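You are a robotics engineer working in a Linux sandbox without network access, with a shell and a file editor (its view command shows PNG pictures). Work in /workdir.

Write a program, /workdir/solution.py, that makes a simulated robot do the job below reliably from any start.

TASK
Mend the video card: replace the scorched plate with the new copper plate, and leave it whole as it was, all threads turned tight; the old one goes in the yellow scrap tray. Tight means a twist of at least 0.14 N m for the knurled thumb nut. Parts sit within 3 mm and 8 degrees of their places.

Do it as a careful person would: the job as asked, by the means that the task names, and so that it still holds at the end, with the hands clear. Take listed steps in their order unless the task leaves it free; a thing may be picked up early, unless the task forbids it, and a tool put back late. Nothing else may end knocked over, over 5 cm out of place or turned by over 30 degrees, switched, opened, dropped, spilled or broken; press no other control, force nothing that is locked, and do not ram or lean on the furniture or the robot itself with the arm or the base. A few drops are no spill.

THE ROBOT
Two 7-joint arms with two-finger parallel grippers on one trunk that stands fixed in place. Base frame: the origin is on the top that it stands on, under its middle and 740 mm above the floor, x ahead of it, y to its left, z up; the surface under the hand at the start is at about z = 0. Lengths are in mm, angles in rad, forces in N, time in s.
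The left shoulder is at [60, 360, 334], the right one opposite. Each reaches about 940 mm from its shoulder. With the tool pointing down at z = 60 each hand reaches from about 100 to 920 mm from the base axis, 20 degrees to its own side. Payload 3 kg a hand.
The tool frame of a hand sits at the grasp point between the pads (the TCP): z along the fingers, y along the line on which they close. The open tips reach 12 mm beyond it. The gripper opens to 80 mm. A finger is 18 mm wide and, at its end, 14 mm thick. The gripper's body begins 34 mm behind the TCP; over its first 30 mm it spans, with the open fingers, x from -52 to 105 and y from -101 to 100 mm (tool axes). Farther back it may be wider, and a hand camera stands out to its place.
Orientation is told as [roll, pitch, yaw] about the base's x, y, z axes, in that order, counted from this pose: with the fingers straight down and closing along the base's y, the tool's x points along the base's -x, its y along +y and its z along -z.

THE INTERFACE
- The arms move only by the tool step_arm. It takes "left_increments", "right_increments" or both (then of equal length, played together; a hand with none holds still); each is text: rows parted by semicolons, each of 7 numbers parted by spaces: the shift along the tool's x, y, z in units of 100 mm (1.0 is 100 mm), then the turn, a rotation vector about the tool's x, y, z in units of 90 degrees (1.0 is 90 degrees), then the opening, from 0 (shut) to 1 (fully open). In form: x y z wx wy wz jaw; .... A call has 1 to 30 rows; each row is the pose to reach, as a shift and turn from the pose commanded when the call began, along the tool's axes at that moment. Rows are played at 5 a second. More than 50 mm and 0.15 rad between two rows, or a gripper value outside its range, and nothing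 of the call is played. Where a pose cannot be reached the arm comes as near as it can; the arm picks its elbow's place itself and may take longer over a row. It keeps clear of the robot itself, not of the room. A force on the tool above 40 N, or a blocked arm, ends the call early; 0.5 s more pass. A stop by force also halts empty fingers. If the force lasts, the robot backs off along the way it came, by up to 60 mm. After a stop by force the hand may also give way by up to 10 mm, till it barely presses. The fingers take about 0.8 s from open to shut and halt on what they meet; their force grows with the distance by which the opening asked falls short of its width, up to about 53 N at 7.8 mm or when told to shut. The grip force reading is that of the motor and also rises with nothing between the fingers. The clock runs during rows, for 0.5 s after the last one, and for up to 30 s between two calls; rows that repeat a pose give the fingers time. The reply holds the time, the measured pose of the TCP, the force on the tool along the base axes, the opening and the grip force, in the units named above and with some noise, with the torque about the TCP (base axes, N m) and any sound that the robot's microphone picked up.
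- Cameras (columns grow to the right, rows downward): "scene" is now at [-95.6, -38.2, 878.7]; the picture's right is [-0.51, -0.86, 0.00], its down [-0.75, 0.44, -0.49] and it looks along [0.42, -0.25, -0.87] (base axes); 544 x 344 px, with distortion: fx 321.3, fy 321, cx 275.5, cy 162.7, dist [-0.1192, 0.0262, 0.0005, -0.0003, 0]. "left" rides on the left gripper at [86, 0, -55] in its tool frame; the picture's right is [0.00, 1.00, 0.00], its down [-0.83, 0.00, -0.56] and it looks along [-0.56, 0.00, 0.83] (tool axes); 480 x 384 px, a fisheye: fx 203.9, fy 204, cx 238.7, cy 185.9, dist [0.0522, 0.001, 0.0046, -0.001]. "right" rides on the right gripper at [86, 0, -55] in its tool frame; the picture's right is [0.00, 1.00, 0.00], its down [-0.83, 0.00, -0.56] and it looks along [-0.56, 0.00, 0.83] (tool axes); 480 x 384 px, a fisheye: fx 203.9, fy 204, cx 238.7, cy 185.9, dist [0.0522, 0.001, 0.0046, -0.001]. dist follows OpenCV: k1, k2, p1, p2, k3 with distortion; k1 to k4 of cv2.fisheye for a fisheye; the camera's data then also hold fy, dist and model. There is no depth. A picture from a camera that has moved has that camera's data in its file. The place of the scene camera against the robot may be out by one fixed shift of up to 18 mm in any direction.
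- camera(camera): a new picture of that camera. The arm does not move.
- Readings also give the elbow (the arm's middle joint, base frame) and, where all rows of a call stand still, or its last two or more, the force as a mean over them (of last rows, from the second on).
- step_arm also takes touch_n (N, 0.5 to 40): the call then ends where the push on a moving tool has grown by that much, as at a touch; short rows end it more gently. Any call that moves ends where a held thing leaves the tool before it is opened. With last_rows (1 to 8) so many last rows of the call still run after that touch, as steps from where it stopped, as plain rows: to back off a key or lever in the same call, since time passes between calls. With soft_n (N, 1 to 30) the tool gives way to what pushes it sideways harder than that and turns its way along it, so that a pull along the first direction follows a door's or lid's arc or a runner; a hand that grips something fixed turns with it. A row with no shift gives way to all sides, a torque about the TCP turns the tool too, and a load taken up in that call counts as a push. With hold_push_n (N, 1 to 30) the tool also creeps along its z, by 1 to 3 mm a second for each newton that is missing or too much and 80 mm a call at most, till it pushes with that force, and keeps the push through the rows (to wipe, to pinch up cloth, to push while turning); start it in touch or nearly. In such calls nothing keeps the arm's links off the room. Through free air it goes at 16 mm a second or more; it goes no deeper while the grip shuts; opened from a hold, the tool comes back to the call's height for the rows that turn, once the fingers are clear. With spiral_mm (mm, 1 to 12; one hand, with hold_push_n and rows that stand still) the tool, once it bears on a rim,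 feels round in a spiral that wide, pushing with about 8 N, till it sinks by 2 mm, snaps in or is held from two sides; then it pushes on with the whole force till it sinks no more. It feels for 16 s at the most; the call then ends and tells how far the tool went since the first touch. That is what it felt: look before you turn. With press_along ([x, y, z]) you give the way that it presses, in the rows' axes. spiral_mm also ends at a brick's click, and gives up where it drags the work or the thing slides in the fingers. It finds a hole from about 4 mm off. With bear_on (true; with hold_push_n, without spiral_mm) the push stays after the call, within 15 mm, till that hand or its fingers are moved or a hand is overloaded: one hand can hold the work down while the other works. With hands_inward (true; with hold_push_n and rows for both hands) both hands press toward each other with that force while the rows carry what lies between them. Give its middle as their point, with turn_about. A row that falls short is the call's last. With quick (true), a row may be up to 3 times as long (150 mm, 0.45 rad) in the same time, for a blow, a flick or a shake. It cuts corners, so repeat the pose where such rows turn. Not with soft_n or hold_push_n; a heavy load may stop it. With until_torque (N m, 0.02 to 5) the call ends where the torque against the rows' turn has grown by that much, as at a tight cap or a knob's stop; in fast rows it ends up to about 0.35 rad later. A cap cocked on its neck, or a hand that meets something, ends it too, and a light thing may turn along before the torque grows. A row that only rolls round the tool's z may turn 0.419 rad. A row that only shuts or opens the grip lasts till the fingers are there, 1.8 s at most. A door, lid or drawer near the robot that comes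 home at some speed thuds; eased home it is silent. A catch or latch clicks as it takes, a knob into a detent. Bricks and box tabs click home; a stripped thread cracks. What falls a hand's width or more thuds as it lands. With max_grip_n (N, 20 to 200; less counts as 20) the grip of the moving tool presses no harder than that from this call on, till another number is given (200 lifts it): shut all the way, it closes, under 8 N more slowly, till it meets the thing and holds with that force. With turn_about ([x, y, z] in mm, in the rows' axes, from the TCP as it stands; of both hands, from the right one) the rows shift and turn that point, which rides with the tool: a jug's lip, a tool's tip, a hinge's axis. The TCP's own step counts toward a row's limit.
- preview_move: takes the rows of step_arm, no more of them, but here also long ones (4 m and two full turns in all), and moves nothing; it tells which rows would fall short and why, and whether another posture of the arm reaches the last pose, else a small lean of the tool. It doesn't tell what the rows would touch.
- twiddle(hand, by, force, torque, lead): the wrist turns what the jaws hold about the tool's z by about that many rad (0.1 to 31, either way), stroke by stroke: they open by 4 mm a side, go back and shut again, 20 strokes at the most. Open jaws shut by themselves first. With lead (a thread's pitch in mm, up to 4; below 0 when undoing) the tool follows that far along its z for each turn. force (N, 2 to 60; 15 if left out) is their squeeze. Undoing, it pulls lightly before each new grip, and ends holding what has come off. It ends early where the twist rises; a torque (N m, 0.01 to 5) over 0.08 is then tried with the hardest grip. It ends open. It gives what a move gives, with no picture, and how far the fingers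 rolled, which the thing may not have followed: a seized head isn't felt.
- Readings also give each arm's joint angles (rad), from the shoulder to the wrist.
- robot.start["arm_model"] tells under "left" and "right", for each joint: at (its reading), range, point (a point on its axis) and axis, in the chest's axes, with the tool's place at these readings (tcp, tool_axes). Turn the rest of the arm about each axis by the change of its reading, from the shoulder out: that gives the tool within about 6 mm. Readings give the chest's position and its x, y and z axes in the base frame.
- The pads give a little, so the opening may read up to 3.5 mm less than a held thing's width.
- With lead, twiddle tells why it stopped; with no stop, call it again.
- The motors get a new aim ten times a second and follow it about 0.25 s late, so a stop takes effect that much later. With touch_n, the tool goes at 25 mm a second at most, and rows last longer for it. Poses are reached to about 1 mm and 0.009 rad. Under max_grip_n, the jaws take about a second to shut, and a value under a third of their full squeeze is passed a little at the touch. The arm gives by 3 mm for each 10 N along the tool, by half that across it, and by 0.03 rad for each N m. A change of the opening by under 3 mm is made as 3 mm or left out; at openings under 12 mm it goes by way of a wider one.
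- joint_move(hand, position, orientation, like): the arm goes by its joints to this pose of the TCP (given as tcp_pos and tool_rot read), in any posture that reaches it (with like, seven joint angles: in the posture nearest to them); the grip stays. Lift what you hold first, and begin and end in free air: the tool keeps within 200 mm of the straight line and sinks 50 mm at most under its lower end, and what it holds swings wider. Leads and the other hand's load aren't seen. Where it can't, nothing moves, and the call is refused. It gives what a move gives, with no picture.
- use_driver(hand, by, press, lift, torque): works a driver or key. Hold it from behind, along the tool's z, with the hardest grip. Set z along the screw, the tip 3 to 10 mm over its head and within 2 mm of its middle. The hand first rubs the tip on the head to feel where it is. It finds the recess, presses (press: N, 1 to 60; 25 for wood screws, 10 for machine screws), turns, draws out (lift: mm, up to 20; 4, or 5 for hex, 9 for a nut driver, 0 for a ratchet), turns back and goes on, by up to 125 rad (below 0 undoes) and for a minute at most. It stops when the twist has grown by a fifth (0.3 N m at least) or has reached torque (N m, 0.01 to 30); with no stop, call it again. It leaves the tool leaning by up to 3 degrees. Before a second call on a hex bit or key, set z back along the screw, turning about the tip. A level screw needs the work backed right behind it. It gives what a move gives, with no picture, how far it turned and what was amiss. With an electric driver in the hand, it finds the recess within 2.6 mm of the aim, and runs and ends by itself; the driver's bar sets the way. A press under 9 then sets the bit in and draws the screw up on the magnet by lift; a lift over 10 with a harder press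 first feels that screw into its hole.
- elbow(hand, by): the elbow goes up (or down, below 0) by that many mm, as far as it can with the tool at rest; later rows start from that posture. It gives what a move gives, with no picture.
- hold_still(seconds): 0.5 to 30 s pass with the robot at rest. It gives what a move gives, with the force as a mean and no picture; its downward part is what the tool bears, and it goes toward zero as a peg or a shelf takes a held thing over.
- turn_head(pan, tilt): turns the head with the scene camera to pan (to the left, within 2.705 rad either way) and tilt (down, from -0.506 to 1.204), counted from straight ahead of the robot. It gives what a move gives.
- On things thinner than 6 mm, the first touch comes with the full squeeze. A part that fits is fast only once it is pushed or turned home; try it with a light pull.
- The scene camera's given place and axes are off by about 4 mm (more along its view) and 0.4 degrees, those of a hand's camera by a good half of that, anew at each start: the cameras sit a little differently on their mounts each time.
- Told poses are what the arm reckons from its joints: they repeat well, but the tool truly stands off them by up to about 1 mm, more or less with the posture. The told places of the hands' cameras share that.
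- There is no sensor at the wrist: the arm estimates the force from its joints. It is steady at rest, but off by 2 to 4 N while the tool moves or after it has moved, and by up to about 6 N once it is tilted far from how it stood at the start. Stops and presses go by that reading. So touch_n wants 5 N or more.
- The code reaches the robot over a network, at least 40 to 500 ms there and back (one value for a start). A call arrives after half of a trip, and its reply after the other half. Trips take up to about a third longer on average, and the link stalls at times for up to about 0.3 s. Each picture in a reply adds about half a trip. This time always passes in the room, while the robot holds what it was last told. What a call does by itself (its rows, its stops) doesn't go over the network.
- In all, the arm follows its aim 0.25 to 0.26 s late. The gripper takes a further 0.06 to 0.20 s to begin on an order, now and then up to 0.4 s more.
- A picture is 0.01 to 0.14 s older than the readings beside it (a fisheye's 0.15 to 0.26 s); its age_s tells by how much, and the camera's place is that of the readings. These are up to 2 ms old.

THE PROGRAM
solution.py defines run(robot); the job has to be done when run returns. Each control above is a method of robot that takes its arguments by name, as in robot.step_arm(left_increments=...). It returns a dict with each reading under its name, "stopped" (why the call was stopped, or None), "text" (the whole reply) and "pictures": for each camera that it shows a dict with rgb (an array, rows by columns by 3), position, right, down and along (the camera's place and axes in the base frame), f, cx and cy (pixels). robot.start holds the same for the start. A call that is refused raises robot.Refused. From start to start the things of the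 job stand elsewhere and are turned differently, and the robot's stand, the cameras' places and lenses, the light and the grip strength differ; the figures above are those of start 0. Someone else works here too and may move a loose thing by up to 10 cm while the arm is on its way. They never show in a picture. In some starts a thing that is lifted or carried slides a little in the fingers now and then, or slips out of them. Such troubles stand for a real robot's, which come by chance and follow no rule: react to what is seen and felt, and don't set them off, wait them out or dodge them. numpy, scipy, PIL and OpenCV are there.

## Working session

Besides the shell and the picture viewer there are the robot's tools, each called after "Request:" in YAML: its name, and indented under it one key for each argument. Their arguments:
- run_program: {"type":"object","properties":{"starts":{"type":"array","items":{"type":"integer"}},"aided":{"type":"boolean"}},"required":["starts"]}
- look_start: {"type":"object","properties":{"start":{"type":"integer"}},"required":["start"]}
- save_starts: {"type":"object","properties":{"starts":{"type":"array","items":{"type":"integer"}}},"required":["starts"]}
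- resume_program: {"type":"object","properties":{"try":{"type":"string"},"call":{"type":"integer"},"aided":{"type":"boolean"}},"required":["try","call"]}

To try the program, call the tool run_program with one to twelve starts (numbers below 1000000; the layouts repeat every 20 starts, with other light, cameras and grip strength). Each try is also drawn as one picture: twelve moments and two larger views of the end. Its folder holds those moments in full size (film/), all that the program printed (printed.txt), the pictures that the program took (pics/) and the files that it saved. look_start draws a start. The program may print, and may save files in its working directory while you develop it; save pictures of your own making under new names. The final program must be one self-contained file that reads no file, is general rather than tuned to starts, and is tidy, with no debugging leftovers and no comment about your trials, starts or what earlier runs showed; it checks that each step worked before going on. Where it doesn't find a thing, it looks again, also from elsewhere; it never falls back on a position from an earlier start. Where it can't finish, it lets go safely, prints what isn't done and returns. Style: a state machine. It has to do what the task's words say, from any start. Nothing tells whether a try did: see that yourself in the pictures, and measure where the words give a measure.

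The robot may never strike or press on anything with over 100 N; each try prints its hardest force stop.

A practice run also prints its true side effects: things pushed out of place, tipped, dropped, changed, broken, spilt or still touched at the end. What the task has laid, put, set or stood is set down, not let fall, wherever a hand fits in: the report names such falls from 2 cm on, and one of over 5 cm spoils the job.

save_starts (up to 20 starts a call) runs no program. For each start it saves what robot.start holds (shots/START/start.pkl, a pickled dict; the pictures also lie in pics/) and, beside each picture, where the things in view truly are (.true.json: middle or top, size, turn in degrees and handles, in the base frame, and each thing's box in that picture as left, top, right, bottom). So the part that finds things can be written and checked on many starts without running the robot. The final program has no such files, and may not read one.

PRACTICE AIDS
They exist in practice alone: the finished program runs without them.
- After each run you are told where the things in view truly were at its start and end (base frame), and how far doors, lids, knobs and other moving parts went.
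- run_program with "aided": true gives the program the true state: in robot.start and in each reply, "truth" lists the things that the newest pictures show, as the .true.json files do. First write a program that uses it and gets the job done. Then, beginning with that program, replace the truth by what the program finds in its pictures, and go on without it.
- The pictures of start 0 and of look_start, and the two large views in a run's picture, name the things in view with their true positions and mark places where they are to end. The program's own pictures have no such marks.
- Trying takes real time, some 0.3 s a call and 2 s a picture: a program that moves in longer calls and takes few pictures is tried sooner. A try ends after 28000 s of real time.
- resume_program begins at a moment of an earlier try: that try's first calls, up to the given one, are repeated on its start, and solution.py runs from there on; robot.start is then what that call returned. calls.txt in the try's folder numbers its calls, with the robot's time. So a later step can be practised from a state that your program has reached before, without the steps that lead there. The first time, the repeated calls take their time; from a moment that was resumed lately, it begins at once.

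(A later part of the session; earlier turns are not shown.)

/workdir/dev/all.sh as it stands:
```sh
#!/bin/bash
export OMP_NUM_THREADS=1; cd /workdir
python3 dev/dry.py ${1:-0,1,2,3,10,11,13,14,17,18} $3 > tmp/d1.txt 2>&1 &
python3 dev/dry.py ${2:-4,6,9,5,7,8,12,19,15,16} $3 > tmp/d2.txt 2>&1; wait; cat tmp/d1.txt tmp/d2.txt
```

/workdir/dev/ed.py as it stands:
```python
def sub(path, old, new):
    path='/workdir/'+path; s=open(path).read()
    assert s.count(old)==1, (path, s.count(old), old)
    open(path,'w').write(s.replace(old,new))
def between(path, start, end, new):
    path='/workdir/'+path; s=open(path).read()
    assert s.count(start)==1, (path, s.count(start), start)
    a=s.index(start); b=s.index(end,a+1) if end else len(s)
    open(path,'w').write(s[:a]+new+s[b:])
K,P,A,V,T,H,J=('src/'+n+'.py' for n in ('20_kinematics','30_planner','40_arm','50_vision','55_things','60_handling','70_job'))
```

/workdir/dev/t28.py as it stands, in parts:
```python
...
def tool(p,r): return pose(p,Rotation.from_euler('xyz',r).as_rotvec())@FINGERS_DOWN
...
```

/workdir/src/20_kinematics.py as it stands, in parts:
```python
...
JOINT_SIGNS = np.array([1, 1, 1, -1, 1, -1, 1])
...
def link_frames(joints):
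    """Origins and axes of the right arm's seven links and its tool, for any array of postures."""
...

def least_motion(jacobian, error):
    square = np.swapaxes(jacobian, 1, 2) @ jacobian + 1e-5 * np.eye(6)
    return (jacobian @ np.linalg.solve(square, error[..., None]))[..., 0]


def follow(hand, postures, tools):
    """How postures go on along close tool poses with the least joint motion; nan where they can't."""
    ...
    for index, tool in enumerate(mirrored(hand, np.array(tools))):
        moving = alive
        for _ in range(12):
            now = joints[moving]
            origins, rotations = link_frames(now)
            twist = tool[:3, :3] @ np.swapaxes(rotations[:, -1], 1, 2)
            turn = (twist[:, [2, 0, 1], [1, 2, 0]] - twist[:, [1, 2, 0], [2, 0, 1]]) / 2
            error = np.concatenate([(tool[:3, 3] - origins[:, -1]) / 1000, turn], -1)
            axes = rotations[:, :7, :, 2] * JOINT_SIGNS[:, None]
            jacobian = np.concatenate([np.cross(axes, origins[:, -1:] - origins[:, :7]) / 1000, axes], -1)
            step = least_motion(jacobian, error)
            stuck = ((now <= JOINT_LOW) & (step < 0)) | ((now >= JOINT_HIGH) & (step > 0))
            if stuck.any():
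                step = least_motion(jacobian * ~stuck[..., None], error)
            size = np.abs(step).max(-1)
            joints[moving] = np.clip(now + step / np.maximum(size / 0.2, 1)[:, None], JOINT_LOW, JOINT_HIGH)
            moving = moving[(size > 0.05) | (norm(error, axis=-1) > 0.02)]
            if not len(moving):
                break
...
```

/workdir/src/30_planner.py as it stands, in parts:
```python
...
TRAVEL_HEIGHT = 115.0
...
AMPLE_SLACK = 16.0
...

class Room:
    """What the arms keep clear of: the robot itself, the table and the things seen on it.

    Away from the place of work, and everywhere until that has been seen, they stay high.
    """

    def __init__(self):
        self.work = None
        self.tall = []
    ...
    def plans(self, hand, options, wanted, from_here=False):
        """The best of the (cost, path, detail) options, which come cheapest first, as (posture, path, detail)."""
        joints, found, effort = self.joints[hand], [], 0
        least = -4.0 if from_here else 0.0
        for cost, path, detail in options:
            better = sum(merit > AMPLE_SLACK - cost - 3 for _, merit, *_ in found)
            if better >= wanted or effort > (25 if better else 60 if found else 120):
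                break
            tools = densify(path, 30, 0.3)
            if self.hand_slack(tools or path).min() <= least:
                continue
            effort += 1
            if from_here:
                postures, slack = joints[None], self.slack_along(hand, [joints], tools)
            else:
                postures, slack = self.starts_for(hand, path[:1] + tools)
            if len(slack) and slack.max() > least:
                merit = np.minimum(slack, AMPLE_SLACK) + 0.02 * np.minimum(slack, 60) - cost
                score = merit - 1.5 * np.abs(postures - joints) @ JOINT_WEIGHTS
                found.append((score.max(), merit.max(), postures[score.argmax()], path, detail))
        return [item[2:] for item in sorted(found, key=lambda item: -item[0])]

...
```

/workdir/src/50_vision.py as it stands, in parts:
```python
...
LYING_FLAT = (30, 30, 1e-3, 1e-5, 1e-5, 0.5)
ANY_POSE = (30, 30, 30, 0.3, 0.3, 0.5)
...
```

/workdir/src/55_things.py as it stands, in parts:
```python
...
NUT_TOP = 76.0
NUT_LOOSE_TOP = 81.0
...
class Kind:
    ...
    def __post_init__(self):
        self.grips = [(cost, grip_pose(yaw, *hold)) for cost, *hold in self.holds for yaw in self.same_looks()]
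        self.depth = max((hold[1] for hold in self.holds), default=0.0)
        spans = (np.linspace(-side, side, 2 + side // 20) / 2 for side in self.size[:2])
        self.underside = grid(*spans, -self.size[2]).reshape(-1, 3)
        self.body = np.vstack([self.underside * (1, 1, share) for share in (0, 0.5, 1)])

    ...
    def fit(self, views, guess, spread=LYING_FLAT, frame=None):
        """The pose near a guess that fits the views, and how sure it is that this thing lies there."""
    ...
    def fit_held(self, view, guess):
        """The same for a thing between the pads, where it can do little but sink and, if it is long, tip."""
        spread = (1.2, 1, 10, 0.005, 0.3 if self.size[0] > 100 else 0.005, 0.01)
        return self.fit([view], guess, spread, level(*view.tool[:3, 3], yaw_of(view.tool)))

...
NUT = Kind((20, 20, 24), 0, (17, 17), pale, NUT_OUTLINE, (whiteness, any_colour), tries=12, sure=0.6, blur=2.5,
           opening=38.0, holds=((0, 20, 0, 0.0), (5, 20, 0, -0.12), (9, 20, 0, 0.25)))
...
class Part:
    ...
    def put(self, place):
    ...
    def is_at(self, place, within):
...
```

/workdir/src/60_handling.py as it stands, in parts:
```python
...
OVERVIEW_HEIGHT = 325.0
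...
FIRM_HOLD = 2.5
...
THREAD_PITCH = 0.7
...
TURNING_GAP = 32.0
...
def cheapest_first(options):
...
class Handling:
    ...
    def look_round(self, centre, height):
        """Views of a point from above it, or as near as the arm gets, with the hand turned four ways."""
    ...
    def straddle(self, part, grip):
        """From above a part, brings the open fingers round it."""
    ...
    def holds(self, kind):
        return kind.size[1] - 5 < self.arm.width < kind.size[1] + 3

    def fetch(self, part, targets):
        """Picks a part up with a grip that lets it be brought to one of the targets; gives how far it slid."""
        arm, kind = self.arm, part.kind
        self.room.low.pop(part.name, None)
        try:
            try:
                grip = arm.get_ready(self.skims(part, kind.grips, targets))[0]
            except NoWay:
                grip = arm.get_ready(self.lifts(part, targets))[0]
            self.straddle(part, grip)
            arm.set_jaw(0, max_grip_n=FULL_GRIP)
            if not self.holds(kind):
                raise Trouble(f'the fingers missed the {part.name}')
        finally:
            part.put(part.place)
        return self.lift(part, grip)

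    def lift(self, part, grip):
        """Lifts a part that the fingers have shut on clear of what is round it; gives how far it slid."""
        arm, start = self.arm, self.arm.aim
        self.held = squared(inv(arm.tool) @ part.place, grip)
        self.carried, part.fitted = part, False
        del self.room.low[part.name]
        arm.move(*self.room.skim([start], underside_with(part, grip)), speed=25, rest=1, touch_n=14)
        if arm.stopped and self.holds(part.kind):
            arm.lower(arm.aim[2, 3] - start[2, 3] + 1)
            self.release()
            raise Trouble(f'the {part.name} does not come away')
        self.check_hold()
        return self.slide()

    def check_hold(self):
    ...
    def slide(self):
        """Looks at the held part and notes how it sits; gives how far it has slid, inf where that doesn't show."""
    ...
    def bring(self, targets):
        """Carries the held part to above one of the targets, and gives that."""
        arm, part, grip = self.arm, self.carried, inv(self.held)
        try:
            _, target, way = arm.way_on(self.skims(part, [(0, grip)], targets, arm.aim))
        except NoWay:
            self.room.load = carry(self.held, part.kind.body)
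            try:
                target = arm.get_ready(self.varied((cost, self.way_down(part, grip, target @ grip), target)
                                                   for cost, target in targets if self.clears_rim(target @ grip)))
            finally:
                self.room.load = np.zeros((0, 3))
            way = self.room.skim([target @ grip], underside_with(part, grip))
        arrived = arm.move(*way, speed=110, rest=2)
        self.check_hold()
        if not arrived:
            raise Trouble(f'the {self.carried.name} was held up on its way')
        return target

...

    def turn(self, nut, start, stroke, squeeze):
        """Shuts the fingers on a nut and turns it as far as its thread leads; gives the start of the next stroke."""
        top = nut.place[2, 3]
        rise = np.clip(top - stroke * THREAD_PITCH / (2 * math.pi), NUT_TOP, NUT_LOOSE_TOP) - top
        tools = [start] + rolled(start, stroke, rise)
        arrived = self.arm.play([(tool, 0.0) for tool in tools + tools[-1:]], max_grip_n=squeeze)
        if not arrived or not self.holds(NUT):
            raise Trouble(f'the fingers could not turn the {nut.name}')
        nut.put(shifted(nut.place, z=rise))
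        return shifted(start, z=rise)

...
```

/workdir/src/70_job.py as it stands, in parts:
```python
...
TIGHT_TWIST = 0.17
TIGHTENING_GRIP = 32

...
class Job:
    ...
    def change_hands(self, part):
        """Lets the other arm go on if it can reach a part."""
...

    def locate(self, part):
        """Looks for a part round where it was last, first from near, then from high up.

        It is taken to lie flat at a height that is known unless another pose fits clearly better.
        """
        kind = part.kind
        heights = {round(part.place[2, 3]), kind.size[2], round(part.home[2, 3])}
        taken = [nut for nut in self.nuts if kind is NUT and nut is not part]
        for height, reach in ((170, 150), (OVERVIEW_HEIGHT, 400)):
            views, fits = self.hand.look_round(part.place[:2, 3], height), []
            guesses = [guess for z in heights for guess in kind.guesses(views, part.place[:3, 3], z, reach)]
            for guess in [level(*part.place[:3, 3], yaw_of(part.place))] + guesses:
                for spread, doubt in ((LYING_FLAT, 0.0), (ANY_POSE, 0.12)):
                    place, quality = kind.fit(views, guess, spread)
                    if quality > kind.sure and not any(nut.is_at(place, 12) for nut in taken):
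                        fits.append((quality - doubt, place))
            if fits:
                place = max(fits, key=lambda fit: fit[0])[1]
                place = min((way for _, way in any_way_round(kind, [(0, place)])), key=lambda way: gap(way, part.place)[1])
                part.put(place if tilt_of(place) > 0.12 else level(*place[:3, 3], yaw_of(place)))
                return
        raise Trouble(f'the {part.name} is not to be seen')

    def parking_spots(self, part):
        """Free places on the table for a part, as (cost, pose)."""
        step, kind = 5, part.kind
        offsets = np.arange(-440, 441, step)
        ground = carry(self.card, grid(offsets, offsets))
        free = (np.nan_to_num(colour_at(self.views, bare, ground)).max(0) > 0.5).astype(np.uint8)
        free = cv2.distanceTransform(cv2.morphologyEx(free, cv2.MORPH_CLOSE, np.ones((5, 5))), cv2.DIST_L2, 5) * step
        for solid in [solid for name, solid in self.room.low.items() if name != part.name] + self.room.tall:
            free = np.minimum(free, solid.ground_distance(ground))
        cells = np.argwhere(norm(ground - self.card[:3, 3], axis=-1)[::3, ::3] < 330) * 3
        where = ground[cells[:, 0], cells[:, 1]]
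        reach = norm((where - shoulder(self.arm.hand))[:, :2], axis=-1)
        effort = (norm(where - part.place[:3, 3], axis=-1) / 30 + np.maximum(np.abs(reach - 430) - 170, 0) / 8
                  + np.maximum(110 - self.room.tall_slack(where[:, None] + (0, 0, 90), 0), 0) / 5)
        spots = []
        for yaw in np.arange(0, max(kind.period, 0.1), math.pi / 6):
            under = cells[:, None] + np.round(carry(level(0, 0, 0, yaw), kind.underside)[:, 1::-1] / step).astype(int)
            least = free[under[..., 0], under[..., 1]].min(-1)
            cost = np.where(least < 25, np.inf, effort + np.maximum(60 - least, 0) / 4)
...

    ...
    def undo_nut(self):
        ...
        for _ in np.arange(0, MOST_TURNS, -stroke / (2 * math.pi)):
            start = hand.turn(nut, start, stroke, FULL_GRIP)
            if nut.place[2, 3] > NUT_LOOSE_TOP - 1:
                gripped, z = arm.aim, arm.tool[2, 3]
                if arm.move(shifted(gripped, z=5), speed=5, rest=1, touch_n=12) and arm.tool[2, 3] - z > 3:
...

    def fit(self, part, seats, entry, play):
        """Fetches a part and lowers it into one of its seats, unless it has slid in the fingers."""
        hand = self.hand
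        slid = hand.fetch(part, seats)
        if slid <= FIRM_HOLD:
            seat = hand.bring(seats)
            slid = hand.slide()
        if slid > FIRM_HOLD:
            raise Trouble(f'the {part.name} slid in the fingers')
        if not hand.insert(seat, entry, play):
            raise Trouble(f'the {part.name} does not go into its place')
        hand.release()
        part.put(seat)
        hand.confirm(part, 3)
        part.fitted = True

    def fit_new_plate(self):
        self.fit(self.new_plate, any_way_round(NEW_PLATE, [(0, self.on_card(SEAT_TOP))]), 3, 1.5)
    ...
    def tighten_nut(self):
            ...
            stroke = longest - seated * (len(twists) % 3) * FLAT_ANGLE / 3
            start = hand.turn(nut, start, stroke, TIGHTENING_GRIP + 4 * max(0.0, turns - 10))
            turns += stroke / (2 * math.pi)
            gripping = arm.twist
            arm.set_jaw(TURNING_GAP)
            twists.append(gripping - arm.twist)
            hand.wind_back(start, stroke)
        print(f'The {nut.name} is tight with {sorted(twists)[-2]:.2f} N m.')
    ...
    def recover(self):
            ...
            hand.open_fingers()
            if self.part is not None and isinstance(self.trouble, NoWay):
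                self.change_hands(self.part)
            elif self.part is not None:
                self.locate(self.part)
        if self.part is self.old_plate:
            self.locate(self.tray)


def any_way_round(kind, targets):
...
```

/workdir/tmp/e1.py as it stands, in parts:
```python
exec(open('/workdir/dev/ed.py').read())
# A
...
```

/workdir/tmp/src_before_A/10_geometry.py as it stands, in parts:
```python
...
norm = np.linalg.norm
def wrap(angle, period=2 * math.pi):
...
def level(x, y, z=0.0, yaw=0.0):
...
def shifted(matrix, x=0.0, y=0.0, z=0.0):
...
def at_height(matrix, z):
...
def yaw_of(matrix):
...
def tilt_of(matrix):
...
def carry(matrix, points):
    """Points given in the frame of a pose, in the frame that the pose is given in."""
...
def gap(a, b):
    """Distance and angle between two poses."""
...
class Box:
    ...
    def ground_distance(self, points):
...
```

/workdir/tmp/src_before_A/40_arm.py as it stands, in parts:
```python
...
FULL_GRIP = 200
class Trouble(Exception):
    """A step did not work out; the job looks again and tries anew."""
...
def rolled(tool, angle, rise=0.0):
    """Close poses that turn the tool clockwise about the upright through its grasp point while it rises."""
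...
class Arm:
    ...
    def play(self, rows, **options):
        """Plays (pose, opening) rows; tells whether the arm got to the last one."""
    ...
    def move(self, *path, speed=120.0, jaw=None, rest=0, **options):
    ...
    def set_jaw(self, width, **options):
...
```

```bash
cd /workdir && sed -n 150,164p runs/026_start33/trace.txt | cut -c1-330; sed -n 236,300p runs/026_start33/trace.txt | cut -c1-230
```

```text
   #128 t306 r rows6 {'max_grip_n': 200} [245.3, -293.4, 69.2] [-0.002, 0.006, -1.96] F [-3.0, 11.1, 12.3] Mz 0.16 w 18.6 [ 2.39 -0.27 -1.71  2.99  1.96 -0.28  0.66]  
   #129 t309 r rows5  [244.8, -295.4, 68.8] [-0.005, 0.003, 2.74] F [0.7, 1.1, 1.4] Mz 0.14 w 32.5 [ 2.7  -0.17 -2.08  2.9   2.36 -0.21  1.78]  
   #130 t311 r rows6 {'max_grip_n': 200} [245.2, -293.6, 68.8] [-0.002, 0.004, -1.962] F [-0.5, 5.8, 9.0] Mz 0.17 w 18.6 [ 2.39 -0.28 -1.71  3.    1.94 -0.29  0.69]  
   #131 t314 r rows5  [245.4, -295.3, 69.1] [-0.001, 0.002, 2.737] F [0.3, 0.3, 0.7] Mz 0.05 w 32.5 [ 2.69 -0.18 -2.07  2.9   2.35 -0.22  1.8 ]  
   #132 t317 r rows6 {'max_grip_n': 200} [245.4, -293.6, 69.2] [-0.002, 0.005, -1.967] F [8.3, 4.3, -4.2] Mz -0.02 w 18.6 [ 2.37 -0.29 -1.68  3.    1.92 -0.3   0.71]  
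   #133 t319 r rows5  [244.8, -295.3, 68.8] [-0.003, 0.003, 2.742] F [0.4, 0.9, -0.4] Mz 0.01 w 32.5 [ 2.68 -0.17 -2.05  2.91  2.33 -0.21  1.82]  
   #134 t322 r rows6 {'max_grip_n': 200} [245.1, -293.7, 69.0] [0.0, 0.004, -1.967] F [2.4, 3.2, -11.3] Mz 0.1 w 18.6 [ 2.39 -0.27 -1.7   3.    1.93 -0.29  0.7 ]  
   #135 t324 r rows5  [244.8, -295.9, 69.5] [-0.002, 0.004, 2.738] F [0.3, -0.2, 1.0] Mz 0.19 w 32.5 [ 2.67 -0.17 -2.06  2.9   2.35 -0.22  1.8 ]  
   #136 t327 r rows6 {'max_grip_n': 200} [245.1, -293.7, 69.6] [0.002, 0.001, -1.965] F [1.4, 1.6, 0.7] Mz 0.0 w 18.6 [ 2.37 -0.28 -1.68  3.    1.92 -0.3   0.72]  
   #137 t330 r rows5  [244.8, -295.6, 70.0] [-0.002, 0.002, 2.737] F [0.6, 0.0, 0.8] Mz 0.24 w 32.5 [ 2.65 -0.18 -2.03  2.9   2.34 -0.22  1.8 ]  
   #138 t331 r rows6 {'max_grip_n': 200} [245.6, -293.8, 69.8] [-0.004, 0.002, 2.747] F [-1.4, 0.7, 4.3] Mz 0.06 w 18.6 [ 2.66 -0.18 -2.03  2.9   2.33 -0.22  1.81]  stops so far: 1, the hardest at 40 N | stopped in row 1 (right hand): the force on the tool passed its limit at 40 N (the readings are from after the stop); the comm
PRINT Trouble at "undo the thumb nuts": the fingers could not turn the second nut.
== RECOVER second nut right t331
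   #139 t333 r rows3  [245.6, -293.8, 69.7] [-0.002, 0.002, 2.751] F [-0.4, -0.2, -0.2] Mz 0.03 w 38.6 [ 2.66 -0.18 -2.03  2.9   2.33 -0.22  1.81]  stops so far: 1, the hardest at 40 N
   #140 t335 r rows3  [255.3, -290.0, 114.9] [0.0, 0.004, 2.747] F [0.3, -0.1, -0.7] Mz 0.01 w 38.6 [ 1.91 -0.2  -1.37  2.83  2.61 -0.41  1.43]  stops so far: 1, the hardest at 40 N
   #185 picture 17 nut [245.0, -294.0, 66.0] y180.0 t0; nut [236.0, -557.0, 12.0] y59.0 t0
  fit NUT 1 [ 244.61 -295.25   77.92    0.     -0.    -90.15] q1.00 moved [-0.27  0.39  0.    0.    0.   -0.  ]
   #186 t450 r rows1  [244.9, -295.4, 99.6] [0.035, -0.04, 2.744] F [0.4, 0.1, 0.6] Mz -0.09 w 38.3 [ 2.24 -0.21 -1.72  2.82  2.61 -0.39  1.42]  stops so far: 1, the hardest at 40 N
   #187 t452 r rows9 {'touch_n': 7} [244.5, -294.8, 70.1] [0.0, -0.003, 2.742] F [0.0, -0.2, 1.7] Mz 0.21 w 38.3 [ 2.65 -0.18 -2.04  2.89  2.37 -0.23  1.77]  stops so far: 1, the hardest at 40 N
   #188 t454 r rows3  [244.1, -296.3, 69.6] [0.002, 0.002, 2.749] F [0.4, 0.1, 1.1] Mz 0.13 w 38.3 [ 2.67 -0.18 -2.05  2.9   2.35 -0.22  1.78]  stops so far: 1, the hardest at 40 N
   #189 t456 r rows3  [244.2, -295.2, 70.2] [0.002, 0.002, 2.749] F [-0.1, 0.0, 0.4] Mz 0.01 w 38.3 [ 2.67 -0.18 -2.05  2.9   2.35 -0.23  1.78]  stops so far: 1, the hardest at 40 N
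   #190 t458 r rows6 {'max_grip_n': 200} [244.9, -294.3, 70.3] [-0.002, 0.003, -1.962] F [-1.0, 6.5, 7.1] Mz 0.1 w 18.6 [ 2.36 -0.28 -1.68  3.    1.94 -0.3   0.68]  stops so far: 1, the hardest at 40 N
   #191 t461 r rows5  [244.2, -295.7, 70.8] [-0.002, 0.003, 2.74] F [-0.7, -0.2, 0.5] Mz -0.01 w 32.5 [ 2.65 -0.17 -2.04  2.9   2.36 -0.22  1.78]  stops so far: 1, the hardest at 40 N
   #192 t463 r rows6 {'max_grip_n': 200} [245.0, -293.9, 70.5] [-0.004, 0.004, 2.749] F [-0.2, -0.7, 1.9] Mz 0.07 w 22.6 [ 2.66 -0.17 -2.04  2.9   2.36 -0.22  1.78]  stops so far: 2, the hardest at 40 N | stopped in row 1 (right h
PRINT Trouble at "undo the thumb nuts": the fingers could not turn the second nut.
== RECOVER second nut right t463
   #193 t465 r rows3  [245.0, -293.9, 70.4] [-0.004, 0.004, 2.749] F [-0.3, -0.7, 1.8] Mz 0.06 w 37.7 [ 2.66 -0.17 -2.04  2.9   2.36 -0.22  1.78]  stops so far: 2, the hardest at 40 N
   #194 t466 r rows3  [254.0, -290.4, 114.7] [0.0, -0.004, 2.752] F [0.0, 0.2, -0.5] Mz 0.0 w 37.7 [ 1.9  -0.19 -1.39  2.82  2.65 -0.4   1.37]  stops so far: 2, the hardest at 40 N
  plans 2 0.1s [ 2.44  1.07 -1.91  2.98  1.15  1.13 -3.29] slack 6.6
   #195 t470 r joint_move  [219.9, -181.2, 128.8] [-0.108, 0.079, -2.491] F [0.8, 0.0, 1.4] Mz 0.14 w 37.7 [ 2.21 -0.32 -1.25  2.8   2.53 -0.4   0.87] dev 0.02 stops so far: 2, the hardest at 40 N
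   #196 t472 r joint_move  [136.0, -91.2, 156.6] [-0.063, 0.283, -1.468] F [0.7, 0.2, 0.7] Mz -0.05 w 37.7 [ 2.5  -0.45 -1.11  2.77  2.43 -0.4   0.34] dev 0.01 stops so far: 2, the hardest at 40 N
   #197 t475 r joint_move  [222.3, -27.9, 125.8] [0.47, 0.061, -0.176] F [-0.9, -1.2, 0.2] Mz 0.02 w 37.7 [ 2.44 -0.07 -1.18  2.74  2.05  0.06 -0.6 ] dev 0.12 stops so far: 2, the hardest at 40 N
   #198 t477 r joint_move  [275.3, 4.7, 134.2] [0.237, -0.463, 1.134] F [-0.4, 0.6, 1.1] Mz -0.11 w 37.7 [ 2.6   0.24 -1.48  2.68  1.71  0.46 -1.61] dev 0.03 stops so far: 2, the hardest at 40 N
   #199 t480 r joint_move  [291.7, -7.8, 165.2] [-0.187, -0.283, 2.548] F [0.1, 1.4, 0.1] Mz -0.06 w 37.7 [ 2.68  0.62 -1.69  2.65  1.33  0.92 -2.56] dev 0.02 stops so far: 2, the hardest at 40 N
   #200 t482 r joint_move  [281.8, -64.6, 224.0] [-0.033, -0.142, -2.613] F [0.2, -0.1, 0.1] Mz 0.12 w 37.7 [ 2.75  0.96 -1.9   2.61  0.96  1.35 -3.51] dev 0.04 stops so far: 2, the hardest at 40 N
   #201 t484 r joint_move  [265.8, -170.9, 212.1] [-0.112, -0.162, 2.997] F [-0.2, 1.1, 0.9] Mz 0.13 w 37.7 [ 2.71  1.34 -2.01  2.91  1.19  1.61 -3.21] dev 0.03 stops so far: 2, the hardest at 40 N
   #202 t486 r joint_move  [334.7, -295.4, 170.6] [0.002, 0.0, 2.749] F [-0.9, 0.3, 0.9] Mz 0.06 w 37.7 [ 2.44  1.06 -1.93  2.98  1.14  1.12 -3.28] dev 0.02 stops so far: 2, the hardest at 40 N
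   #204 t488 r rows3  [334.5, -295.2, 170.2] [0.002, 0.002, 2.749] F [-0.7, 0.9, 1.6] Mz 0.11 w 80.0 [ 2.44  1.06 -1.92  2.98  1.14  1.12 -3.28]  stops so far: 2, the hardest at 40 N
   #205 picture 18 nut [245.0, -294.0, 66.0] y-90.0 t0; nut [236.0, -557.0, 12.0] y59.0 t0
   #206 t491 r joint_move  [265.6, -170.3, 212.8] [-0.112, -0.157, 2.998] F [-0.1, -0.1, 1.4] Mz -0.06 w 80.0 [ 2.72  1.35 -2.02  2.91  1.19  1.61 -3.21] dev 0.03 stops so far: 2, the hardest at 40 N
   #207 t494 r joint_move  [285.2, -204.9, 289.6] [-0.002, 0.002, 1.753] F [-0.3, 1.0, 0.0] Mz -0.05 w 80.0 [ 2.68  1.45 -2.22  2.84  0.91  1.63 -1.98] dev 0.01 stops so far: 2, the hardest at 40 N
   #208 t496 r joint_move  [324.9, -248.1, 228.9] [-0.002, -0.014, 1.578] F [-0.2, 0.4, 0.5] Mz 0.03 w 80.0 [ 2.56  1.25 -2.08  2.91  1.03  1.37 -1.96] dev 0.01 stops so far: 2, the hardest at 40 N
   #209 t497 r joint_move  [334.3, -295.1, 170.1] [0.003, 0.002, 1.398] F [-0.6, 1.5, 1.8] Mz 0.18 w 80.0 [ 2.44  1.05 -1.92  2.98  1.13  1.12 -1.93] dev 0.01 stops so far: 2, the hardest at 40 N
   #210 t499 r rows3  [334.4, -295.1, 170.2] [0.002, 0.003, 1.398] F [-0.6, 1.6, 1.8] Mz 0.19 w 80.0 [ 2.44  1.05 -1.92  2.98  1.14  1.12 -1.93]  stops so far: 2, the hardest at 40 N
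   #211 picture 19 nut [245.0, -294.0, 66.0] y-90.0 t0; nut [236.0, -557.0, 12.0] y59.0 t0
   #212 t501 r joint_move  [324.4, -247.3, 229.3] [-0.007, -0.009, 1.578] F [0.1, 1.1, 0.7] Mz 0.07 w 80.0 [ 2.57  1.26 -2.08  2.92  1.03  1.37 -1.95] dev 0.01 stops so far: 2, the hardest at 40 N
   #213 t503 r joint_move  [284.8, -205.1, 289.3] [-0.009, 0.005, 1.756] F [0.3, 0.3, -0.5] Mz 0.02 w 80.0 [ 2.68  1.46 -2.22  2.85  0.91  1.63 -1.98] dev 0.01 stops so far: 2, the hardest at 40 N
   #214 t505 r joint_move  [303.5, -247.7, 291.2] [0.092, -0.105, 0.616] F [0.1, 0.7, 0.2] Mz -0.01 w 80.0 [ 2.61  1.36 -2.35  2.91  0.91  1.54 -0.99] dev 0.02 stops so far: 2, the hardest at 40 N
   #215 t507 r joint_move  [329.3, -270.7, 230.0] [0.059, -0.037, 0.33] F [0.3, 0.8, 0.6] Mz 0.11 w 80.0 [ 2.52  1.21 -2.13  2.94  1.03  1.34 -0.79] dev 0.02 stops so far: 2, the hardest at 40 N
   #216 t508 r joint_move  [334.8, -295.5, 170.5] [-0.002, 0.002, 0.049] F [0.5, 1.2, 2.1] Mz 0.06 w 80.0 [ 2.44  1.06 -1.92  2.98  1.14  1.13 -0.58] dev 0.01 stops so far: 2, the hardest at 40 N
   #217 t510 r rows3  [334.7, -295.5, 170.3] [-0.002, 0.001, 0.051] F [0.5, 1.4, 2.0] Mz 0.06 w 80.0 [ 2.44  1.06 -1.92  2.98  1.14  1.13 -0.58]  stops so far: 2, the hardest at 40 N
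   #218 picture 20 nut [245.0, -294.0, 66.0] y-90.0 t0; nut [236.0, -557.0, 12.0] y59.0 t0
  fit NUT 3 [ 244.31 -295.13   78.1    -0.      0.    -90.15] q0.99 moved [-0.39  0.09 -0.   -0.    0.   -0.  ]
  fit NUT 3 [ 244.19 -295.06   77.82    0.39    1.27  -90.15] q1.00 moved [-0.46 -0.03 -0.28 -0.56  1.06 -0.  ]
  fit NUT 3 [ 132.4  -390.34   24.     -0.     -0.     -0.  ] q0.19 moved [-0.82  2.18  0.   -0.   -0.   -0.  ]
  fit NUT 3 [ 138.88 -384.71   26.29    3.38  -12.95   -0.23] q0.25 moved [  5.66   7.81   2.29   3.38 -12.95  -0.23]
  fit NUT 3 [ 188.04 -283.48   24.     -0.      0.      0.  ] q0.32 moved [ 8.82 -0.96  0.   -0.    0.    0.  ]
  fit NUT 3 [ 160.99 -273.32    1.82   18.34    3.48    0.25] q0.45 moved [-18.23   9.19 -22.18  18.34   3.48   0.25]
  fit NUT 3 [ 138.91 -368.41   24.      0.     -0.     -0.  ] q0.19 moved [-0.31 -1.89  0.    0.   -0.   -0.  ]
  fit NUT 3 [ 145.81 -364.83   22.04   -0.55  -45.11   -0.48] q0.94 moved [  6.59   1.69  -1.96  -0.55 -45.11  -0.48]
  fit NUT 3 [ 316.88 -168.98   24.     -0.     -0.      0.  ] q0.33 moved [-0.34 -0.46 -0.   -0.   -0.    0.  ]
  fit NUT 3 [ 318.15 -170.54   26.87   -2.88    0.1     0.  ] q0.34 moved [ 0.93 -2.03  2.87 -2.88  0.1   0.  ]
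  fit NUT 3 [ 243.28 -294.28   76.      0.      0.     -0.  ] q0.82 moved [-1.94  0.23  0.    0.    0.   -0.  ]
  fit NUT 3 [ 244.19 -295.06   77.82    1.07    0.59   -0.  ] q1.00 moved [-1.03 -0.54  1.82  1.07  0.59 -0.  ]
  fit NUT 3 [ 179.2 -385.    76.    -0.    -0.    -0. ] q0.19 moved [-0.02 -0.48  0.   -0.   -0.   -0.  ]
  fit NUT 3 [ 187.82 -380.28   81.99    0.36  -10.12    0.14] q0.22 moved [  8.6    4.24   5.99   0.36 -10.12   0.14]
  fit NUT 3 [ 169.01 -406.12   76.     -0.      0.     -0.  ] q1.00 moved [-6.21  6.39  0.   -0.    0.   -0.  ]
  fit NUT 3 [ 173.64 -404.15   79.7    -0.38    7.7     0.  ] q1.00 moved [-1.58  8.37  3.7  -0.38  7.7   0.  ]
  fit NUT 3 [ 182.8  -368.43   76.     -0.     -0.     -0.  ] q0.16 moved [-0.42 -1.91 -0.   -0.   -0.   -0.  ]
  fit NUT 3 [ 188.92 -369.28   81.45   -4.76   -9.71    0.1 ] q0.22 moved [ 5.7  -2.77  5.45 -4.76 -9.71  0.1 ]
  fit NUT 3 [ 244.27 -295.1    78.      0.      0.     -0.  ] q1.00 moved [-0.95  1.41 -0.    0.    0.   -0.  ]
  fit NUT 3 [ 244.19 -295.06   77.82    1.07    0.58   -0.  ] q1.00 moved [-1.03  1.46 -0.18  1.07  0.58 -0.  ]
  fit NUT 3 [ 181.59 -384.69   78.     -0.     -0.      0.  ] q0.19 moved [ 0.37 -0.17 -0.   -0.   -0.    0.  ]
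  fit NUT 3 [ 180.3  -384.92   75.16   -8.85   -6.81    0.  ] q0.22 moved [-0.92 -0.4  -2.84 -8.85 -6.81  0.  ]
  fit NUT 3 [ 183.82 -361.86   78.      0.     -0.      0.  ] q0.16 moved [-1.4   4.66 -0.    0.   -0.    0.  ]
  fit NUT 3 [ 190.67 -368.67   83.63   -2.9    -9.17   -0.  ] q0.22 moved [ 5.45 -2.15  5.63 -2.9  -9.17 -0.  ]
  fit NUT 3 [ 172.18 -404.98   78.     -0.      0.     -0.  ] q1.00 moved [-5.04  7.54  0.   -0.    0.   -0.  ]
  fit NUT 3 [ 175.63 -403.46   80.97    0.18    7.78   -0.  ] q1.00 moved [-1.59  9.06  2.97  0.18  7.78 -0.  ]
== PARK_NUT second nut right t510
  plans 0 0.0s
```

```bash
cd /workdir && cat > tmp/e2.py <<'EOF'
exec(open('/workdir/dev/ed.py').read())
# D: sigma
sub(K,'''def least_motion(jacobian, error):''','''def jacobian_of(origins, rotations):
    """What each joint does to the tool, in m and rad."""
    axes = rotations[..., :7, :, 2] * JOINT_SIGNS[:, None]
    return np.concatenate([np.cross(axes, origins[..., -1:, :] - origins[..., :7, :]) / 1000, axes], -1)


def least_motion(jacobian, error):''')
sub(K,'''            axes = rotations[:, :7, :, 2] * JOINT_SIGNS[:, None]
            jacobian = np.concatenate([np.cross(axes, origins[:, -1:] - origins[:, :7]) / 1000, axes], -1)
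''','''            jacobian = jacobian_of(origins, rotations)
''')
sub(P,'''class Room:''','''def unsteadiness(hand, postures, tools):
    """The cost of coming near a singular posture low over the table: there the force readings run wild."""
    low = [tool[2, 3] < TRAVEL_HEIGHT - 20 for tool in tools]
    if not any(low):
        return 0.0
    jacobians = jacobian_of(*link_frames(follow(hand, postures, tools)[:, low]))
    return 500 * np.maximum(0.055 - np.linalg.svd(jacobians, compute_uv=False)[..., -1].min(-1), 0)


class Room:''')
sub(P,'''                merit = np.minimum(slack, AMPLE_SLACK) + 0.02 * np.minimum(slack, 60) - cost
''','''                merit = np.minimum(slack, AMPLE_SLACK) + 0.02 * np.minimum(slack, 60) - cost
                merit -= unsteadiness(hand, postures, tools)
''')
between(H,"    def turn(self, nut, start, stroke, squeeze):",None,'''    def rolled_from(self, start, stroke):
        """How far the tool stands from the start of a stroke, clockwise."""
        return wrap(yaw_of(start) - yaw_of(self.arm.aim) - stroke / 2) + stroke / 2

    def turn(self, nut, start, stroke, squeeze):
        """Shuts the fingers on a nut and turns it as far as its thread leads.

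        Gives the start of the next stroke, moved to where the nut has drawn the hand, and whether this one was whole.
        """
        arm, top = self.arm, nut.place[2, 3]
        rise = np.clip(top - stroke * THREAD_PITCH / (2 * math.pi), NUT_TOP, NUT_LOOSE_TOP) - top
        tools = [start] + rolled(start, stroke, rise)
        whole = arm.play([(tool, 0.0) for tool in tools + tools[-1:]], max_grip_n=squeeze)
        if whole and not self.holds(NUT):
            raise Trouble(f'the fingers missed the {nut.name}')
        rise *= np.clip(self.rolled_from(start, stroke) / stroke, 0, 1)
        nut.put(shifted(nut.place, z=rise))
        return shifted(start, *np.clip(0.4 * (arm.tool - start)[:2, 3], -0.6, 0.6), rise), whole

    def wind_back(self, start, stroke):
        """Opens the fingers and rolls back to the start of a stroke."""
        for _ in range(3):
            tools = [self.arm.aim] + rolled(start, self.rolled_from(start, stroke))[::-1] + [start]
            if self.arm.play([(tool, TURNING_GAP / 80) for tool in tools]):
                return
        raise Trouble('the hand was held up at the nut')


''')
sub(J,'''            start = hand.turn(nut, start, stroke, FULL_GRIP)
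            if nut.place[2, 3] > NUT_LOOSE_TOP - 1:
''','''            squeeze = FULL_GRIP if nut.place[2, 3] < NUT_TOP + THREAD_PITCH else TURNING_GRIP
            start, whole = hand.turn(nut, start, stroke, squeeze)
            if whole and nut.place[2, 3] > NUT_LOOSE_TOP - 1:
''')
sub(J,"TIGHTENING_GRIP = 32","TURNING_GRIP = 32")
sub(J,'''            start = hand.turn(nut, start, stroke, TIGHTENING_GRIP + 4 * max(0.0, turns - 10))
            turns += stroke / (2 * math.pi)
            gripping = arm.twist
            arm.set_jaw(TURNING_GAP)
            twists.append(gripping - arm.twist)
''','''            start, whole = hand.turn(nut, start, stroke, TURNING_GRIP + 4 * max(0.0, turns - 10))
            turns += stroke / (2 * math.pi)
            gripping = arm.twist
            if whole and arm.set_jaw(TURNING_GAP):
                twists.append(gripping - arm.twist)
''')
sub(H,"speed=25, rest=1, touch_n=14)","speed=25, rest=1, touch_n=14,\n                 max_grip_n=FULL_GRIP)")
# C: shut on the rim
sub(H,'''            self.straddle(part, grip)
            arm.set_jaw(0, max_grip_n=FULL_GRIP)
            if not self.holds(kind):
                raise Trouble(f'the fingers missed the {part.name}')
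''','''            self.straddle(part, grip)
            self.shut_on(part)
''')
sub(H,'''    def fetch(self, part, targets):''','''    def shut_on(self, part):
        """Shuts the fingers on a part; where they meet a rim round it, they try a little higher."""
        arm, kind = self.arm, part.kind
        for _ in range(4):
            if arm.set_jaw(0, max_grip_n=FULL_GRIP) and self.holds(kind):
                return
            if arm.width < kind.size[1]:
                break
            arm.set_jaw(kind.opening)
            arm.move(shifted(arm.aim, z=0.6), rest=2)
        raise Trouble(f'the fingers missed the {part.name}')

    def fetch(self, part, targets):''')
sub(H,"kind.size[1] - 5 < self.arm.width < kind.size[1] + 3","kind.size[1] - 5 < self.arm.width < kind.size[1] + 0.5")
EOF
python3 tmp/e2.py; sed -i 's/for side in SIDE: T\[.col.+side\[0\]\]=.*/for k,c in enumerate(COLUMNS): T["col%d"%k]=np.maximum(norm(balls[...,:2]-c,axis=-1)-COLUMN_KEEP_OUT,balls[...,2]-190)-radius/' dev/why.py
grep -h "max_grip_n" runs/026_*/trace.txt | grep -o " w [0-9.]*" | sort -k2 -n | uniq -c | awk '{printf "%s:%s ", $3,$1}'
```

```text
18.4:55 18.5:169 18.6:66 18.7:11 18.8:4 18.9:7 19.0:6 19.1:8 19.2:24 19.3:1 19.4:19 19.5:4 19.6:25 19.7:15 19.8:39 19.9:20 20.0:34 20.1:1 20.2:2 22.6:1 38.9:4 39.0:9 39.1:1 39.3:1 57.1:3 57.2:6 57.3:4 57.4:1 57.5:1 57.6:6 57.7:4 57.8:3 58.0:3 58.2:3 
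```

```bash
cd /workdir && cat > tmp/e3.py <<'EOF'
exec(open('/workdir/dev/ed.py').read())
sub(H,"kind.size[1] + 0.5","kind.size[1] + 0.8")
# E
between(J,"    def fit(self, part, seats, entry, play):","        if not hand.insert",'''    def fit(self, part, seats, entry, play):
        """Fetches a part and lowers it into one of its seats.

        A long part that has slid in the fingers shows well how it sits and is aimed anew; a small one is gripped anew.
        """
        hand = self.hand
        slid = hand.fetch(part, seats)
        for bound in (15, 15, 15, FIRM_HOLD) if part.kind.is_long else (FIRM_HOLD, FIRM_HOLD):
            if slid > bound:
                raise Trouble(f'the {part.name} slid in the fingers')
            seat = hand.bring(seats)
            slid = hand.slide()
            if slid <= FIRM_HOLD:
                break
        else:
            raise Trouble(f'the {part.name} keeps sliding in the fingers')
''')
sub(T,"        self.depth = max(","        self.is_long = self.size[0] > 2 * self.size[1]\n        self.depth = max(")
sub(T,"0.3 if self.size[0] > 100 else 0.005","0.3 if self.is_long else 0.005")
# F
sub(H,'''            self.room.load = carry(self.held, part.kind.body)
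            try:
''','''            arm.rise()
            self.check_hold()
            self.room.load = carry(self.held, part.kind.body)
            try:
''')
sub(H,'''                self.room.load = np.zeros((0, 3))
''','''                self.room.load = np.zeros((0, 3))
                self.check_hold()
''')
# G
between(J,"    def locate(self, part):","    def parking_spots",'''    def may_lie_at(self, part, place):
        """Whether a part would rest on something there, and no twin of it does."""
        points = carry(place, part.kind.body)
        under = max(solid.top * (solid.ground_distance(points).min() < 3)
                    for name, solid in self.room.low.items() if name != part.name)
        taken = any(nut.is_at(place, 12) for nut in self.nuts if part.kind is NUT and nut is not part)
        return -5 < points[:, 2].min() < under + 8 and not taken

    def sightings(self, part, views, near, reach):
        """Poses round a point at which views show a part, the likeliest first.

        It is taken to lie flat at a height that is known unless another pose fits clearly better.
        """
        kind, fits = part.kind, []
        heights = {round(near[2, 3]), kind.size[2], round(part.home[2, 3])}
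        guesses = [guess for z in heights for guess in kind.guesses(views, near[:3, 3], z, reach)]
        for guess in [near, level(*near[:3, 3], yaw_of(near))] + guesses:
            for spread, doubt in ((LYING_FLAT, 0.0), (ANY_POSE, 0.12)):
                place, quality = kind.fit(views, guess, spread)
                if quality > kind.sure and self.may_lie_at(part, place):
                    fits.append((doubt + 0.1 * gap(place, near)[0] / reach - quality, place))
        places = [place for _, place in cheapest_first(fits)]
        return [place for i, place in enumerate(places) if all(gap(place, better)[0] > 30 for better in places[:i])]

    def likely_places(self, part):
        """Where a part was last, then where it shows from high up."""
        yield part.place
        for centre in (part.place, self.card):
            views = self.hand.look_round(centre[:2, 3], OVERVIEW_HEIGHT)
            yield from self.sightings(part, views, part.place, 400)[:3]

    def locate(self, part):
        """Looks for a part till it shows from near."""
        for near in self.likely_places(part):
            found = self.sightings(part, self.hand.look_round(near[:2, 3], 150), near, 70)
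            if found:
                place = min((way for _, way in any_way_round(part.kind, [(0, found[0])])),
                            key=lambda way: gap(way, part.place)[1])
                if part.kind is NUT and norm(place[:2, 3] - part.home[:2, 3]) < 4:
                    place = at_height(part.home, np.clip(place[2, 3], NUT_TOP, NUT_LOOSE_TOP))
                part.put(place if tilt_of(place) > 0.12 else level(*place[:3, 3], yaw_of(place)))
                return
        raise Trouble(f'the {part.name} is not to be seen')

''')
sub(J,'''            if self.part is not None and isinstance(self.trouble, NoWay):
                self.change_hands(self.part)
            elif self.part is not None:
                self.locate(self.part)
''','''            if self.part is not None:
                self.locate(self.part)
                if isinstance(self.trouble, NoWay):
                    self.change_hands(self.part)
''')
EOF
python3 tmp/e3.py; (timeout 570 dev/all.sh 0,1,11,13,14,17,18 4,6,9,5,19,16,2,3,10) 2>&1 | cut -c1-330; cat tmp/d1.txt tmp/d2.txt | wc -l
```

```text
28
```

```bash
cd /workdir && pkill -f dry.py; cat tmp/d1.txt tmp/d2.txt | cut -c1-330
```

```text
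0 right DONE F-/19/8/2s F+/12/9/4s F+/0/9/10s F+/3/9/12s F+/0/9/1s F+/3/-2/8s F-/12/6/3s F-/2/8/5s F-/2/-1/2s !F-/15/9/4s n/8/9/3s F-/4/9/8s F+/11/15/8s F-/13/8/7s F+/11/5/3s F+/7/6/1s
1 right DONE F-/19/8/17s F+/12/9/3s F+/0/9/10s F+/2/9/12s F+/0/-8/1s F+/3/6/8s F-/12/6/3s F-/2/3/4s F+/11/-3/5s F-/10/3/2s F-/2/2/2s F+/12/8/11s F+/4/15/8s F+/4/3/7s F+/2/5/1s F+/7/6/1s
11 right FIT_NEW_PLATE TROUBLE the arm found no way HIGH 1s
11 left FIT_NEW_PLATE TROUBLE the arm found no way HIGH 0s
11 left FIT_NEW_PLATE F+/16/15/1s F+/4/8/10s F+/0/8/9s F+/4/9/2s F+/0/9/1s F+/6/1/8s F+/4/1/2s !n/9/1/5s <left>
13 right FIT_NEW_PLATE TROUBLE the arm found no way HIGH 1s
13 left FIT_NEW_PLATE TROUBLE the arm found no way HIGH 0s
13 left FIT_NEW_PLATE F+/18/15/2s F+/4/8/9s F+/0/8/6s F+/4/2/3s F+/0/2/3s F+/2/2/3s !n/12/1/2s !n/12/1/4s <left>
14 right FIT_NEW_PLATE TROUBLE the arm found no way HIGH 1s
14 left FIT_NEW_PLATE TROUBLE the arm found no way HIGH 0s
14 left FIT_NEW_PLATE F+/18/15/1s F+/4/8/10s F+/0/8/9s F+/4/9/3s F+/0/9/1s F+/4/2/8s F+/4/4/3s !n/9/1/7s <left>
17 right PARK_COOLER TROUBLE the arm found no way HIGH 1s
17 left PARK_COOLER TROUBLE the arm found no way HIGH 0s
17 left PARK_COOLER F-/17/16/3s F-/3/9/10s F-/0/9/6s F+/12/9/3s F+/0/9/2s <left>
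18 right PARK_COOLER TROUBLE the arm found no way HIGH 1s
18 left PARK_COOLER TROUBLE the arm found no way HIGH 1s
18 left PARK_COOLER F+/20/17/2s F+/4/9/3s F+/0/9/2s F+/3/3/10s F+/0/5/2s <left>
4 left DONE F+/15/11/1s F+/1/9/12s F+/0/3/7s F+/4/9/14s F+/0/-8/1s F+/3/-8/6s F+/3/9/5s !F+/8/7/142s F+/3/9/3s n/4/9/2s n/3/8/2s n/3/9/5s F+/3/9/8s n/3/8/3s F+/3/9/8s F+/9/10/2s
6 left FIT_NEW_PLATE TROUBLE the arm found no way HIGH 0s
6 right FIT_NEW_PLATE TROUBLE the arm found no way HIGH 0s
6 right FIT_NEW_PLATE F+/15/11/1s F+/1/9/11s F+/0/8/5s F+/4/9/14s F+/0/9/1s F+/2/9/3s F+/3/9/7s F-/10/9/4s <right>
9 left FIT_NEW_PLATE TROUBLE the arm found no way HIGH 0s
9 right SEAT_COOLER TROUBLE the arm found no way HIGH 0s
9 left DONE F+/15/11/1s F+/1/9/11s F+/0/9/6s F+/2/9/14s F+/0/-8/1s F+/3/8/3s F+/4/9/4s F-/10/9/4s <right> n/7/2/2s <left> n/4/9/2s n/1/8/2s n/4/9/7s F+/3/9/9s n/3/9/8s F+/3/9/8s F+/8/10/1s
5 left DONE n/12/16/1s n/3/20/3s n/0/52/5s F+/5/9/12s F+/0/9/1s n/5/9/4s n/2/22/1s n/1/17/3s n/3/5/3s n/1/15/1s n/2/9/2s F-/6/14/4s F+/13/11/8s n/7/13/1s n/1/23/3s n/7/19/0s
19 right DONE n/12/27/1s F+/5/9/12s F+/0/9/2s n/7/19/3s n/0/14/0s n/3/14/2s n/2/12/1s n/1/12/8s F+/9/8/3s n/6/12/2s n/2/14/2s n/3/16/2s n/1/74/1s n/4/9/7s F+/4/9/8s n/8/9/0s
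16 right UNDO_NUT1 TROUBLE the arm found no way 3s
16 left DONE F+/14/16/1s n/3/12/4s n/0/14/11s <left> n/7/18/7s n/0/14/0s n/1/7/3s n/1/10/2s Sn/3/-1000/8s n/4/9/2s n/2/9/2s n/1/7/1s n/1/17/1s n/1/19/1s n/2/19/2s n/1/27/1s n/5/32/0s
```

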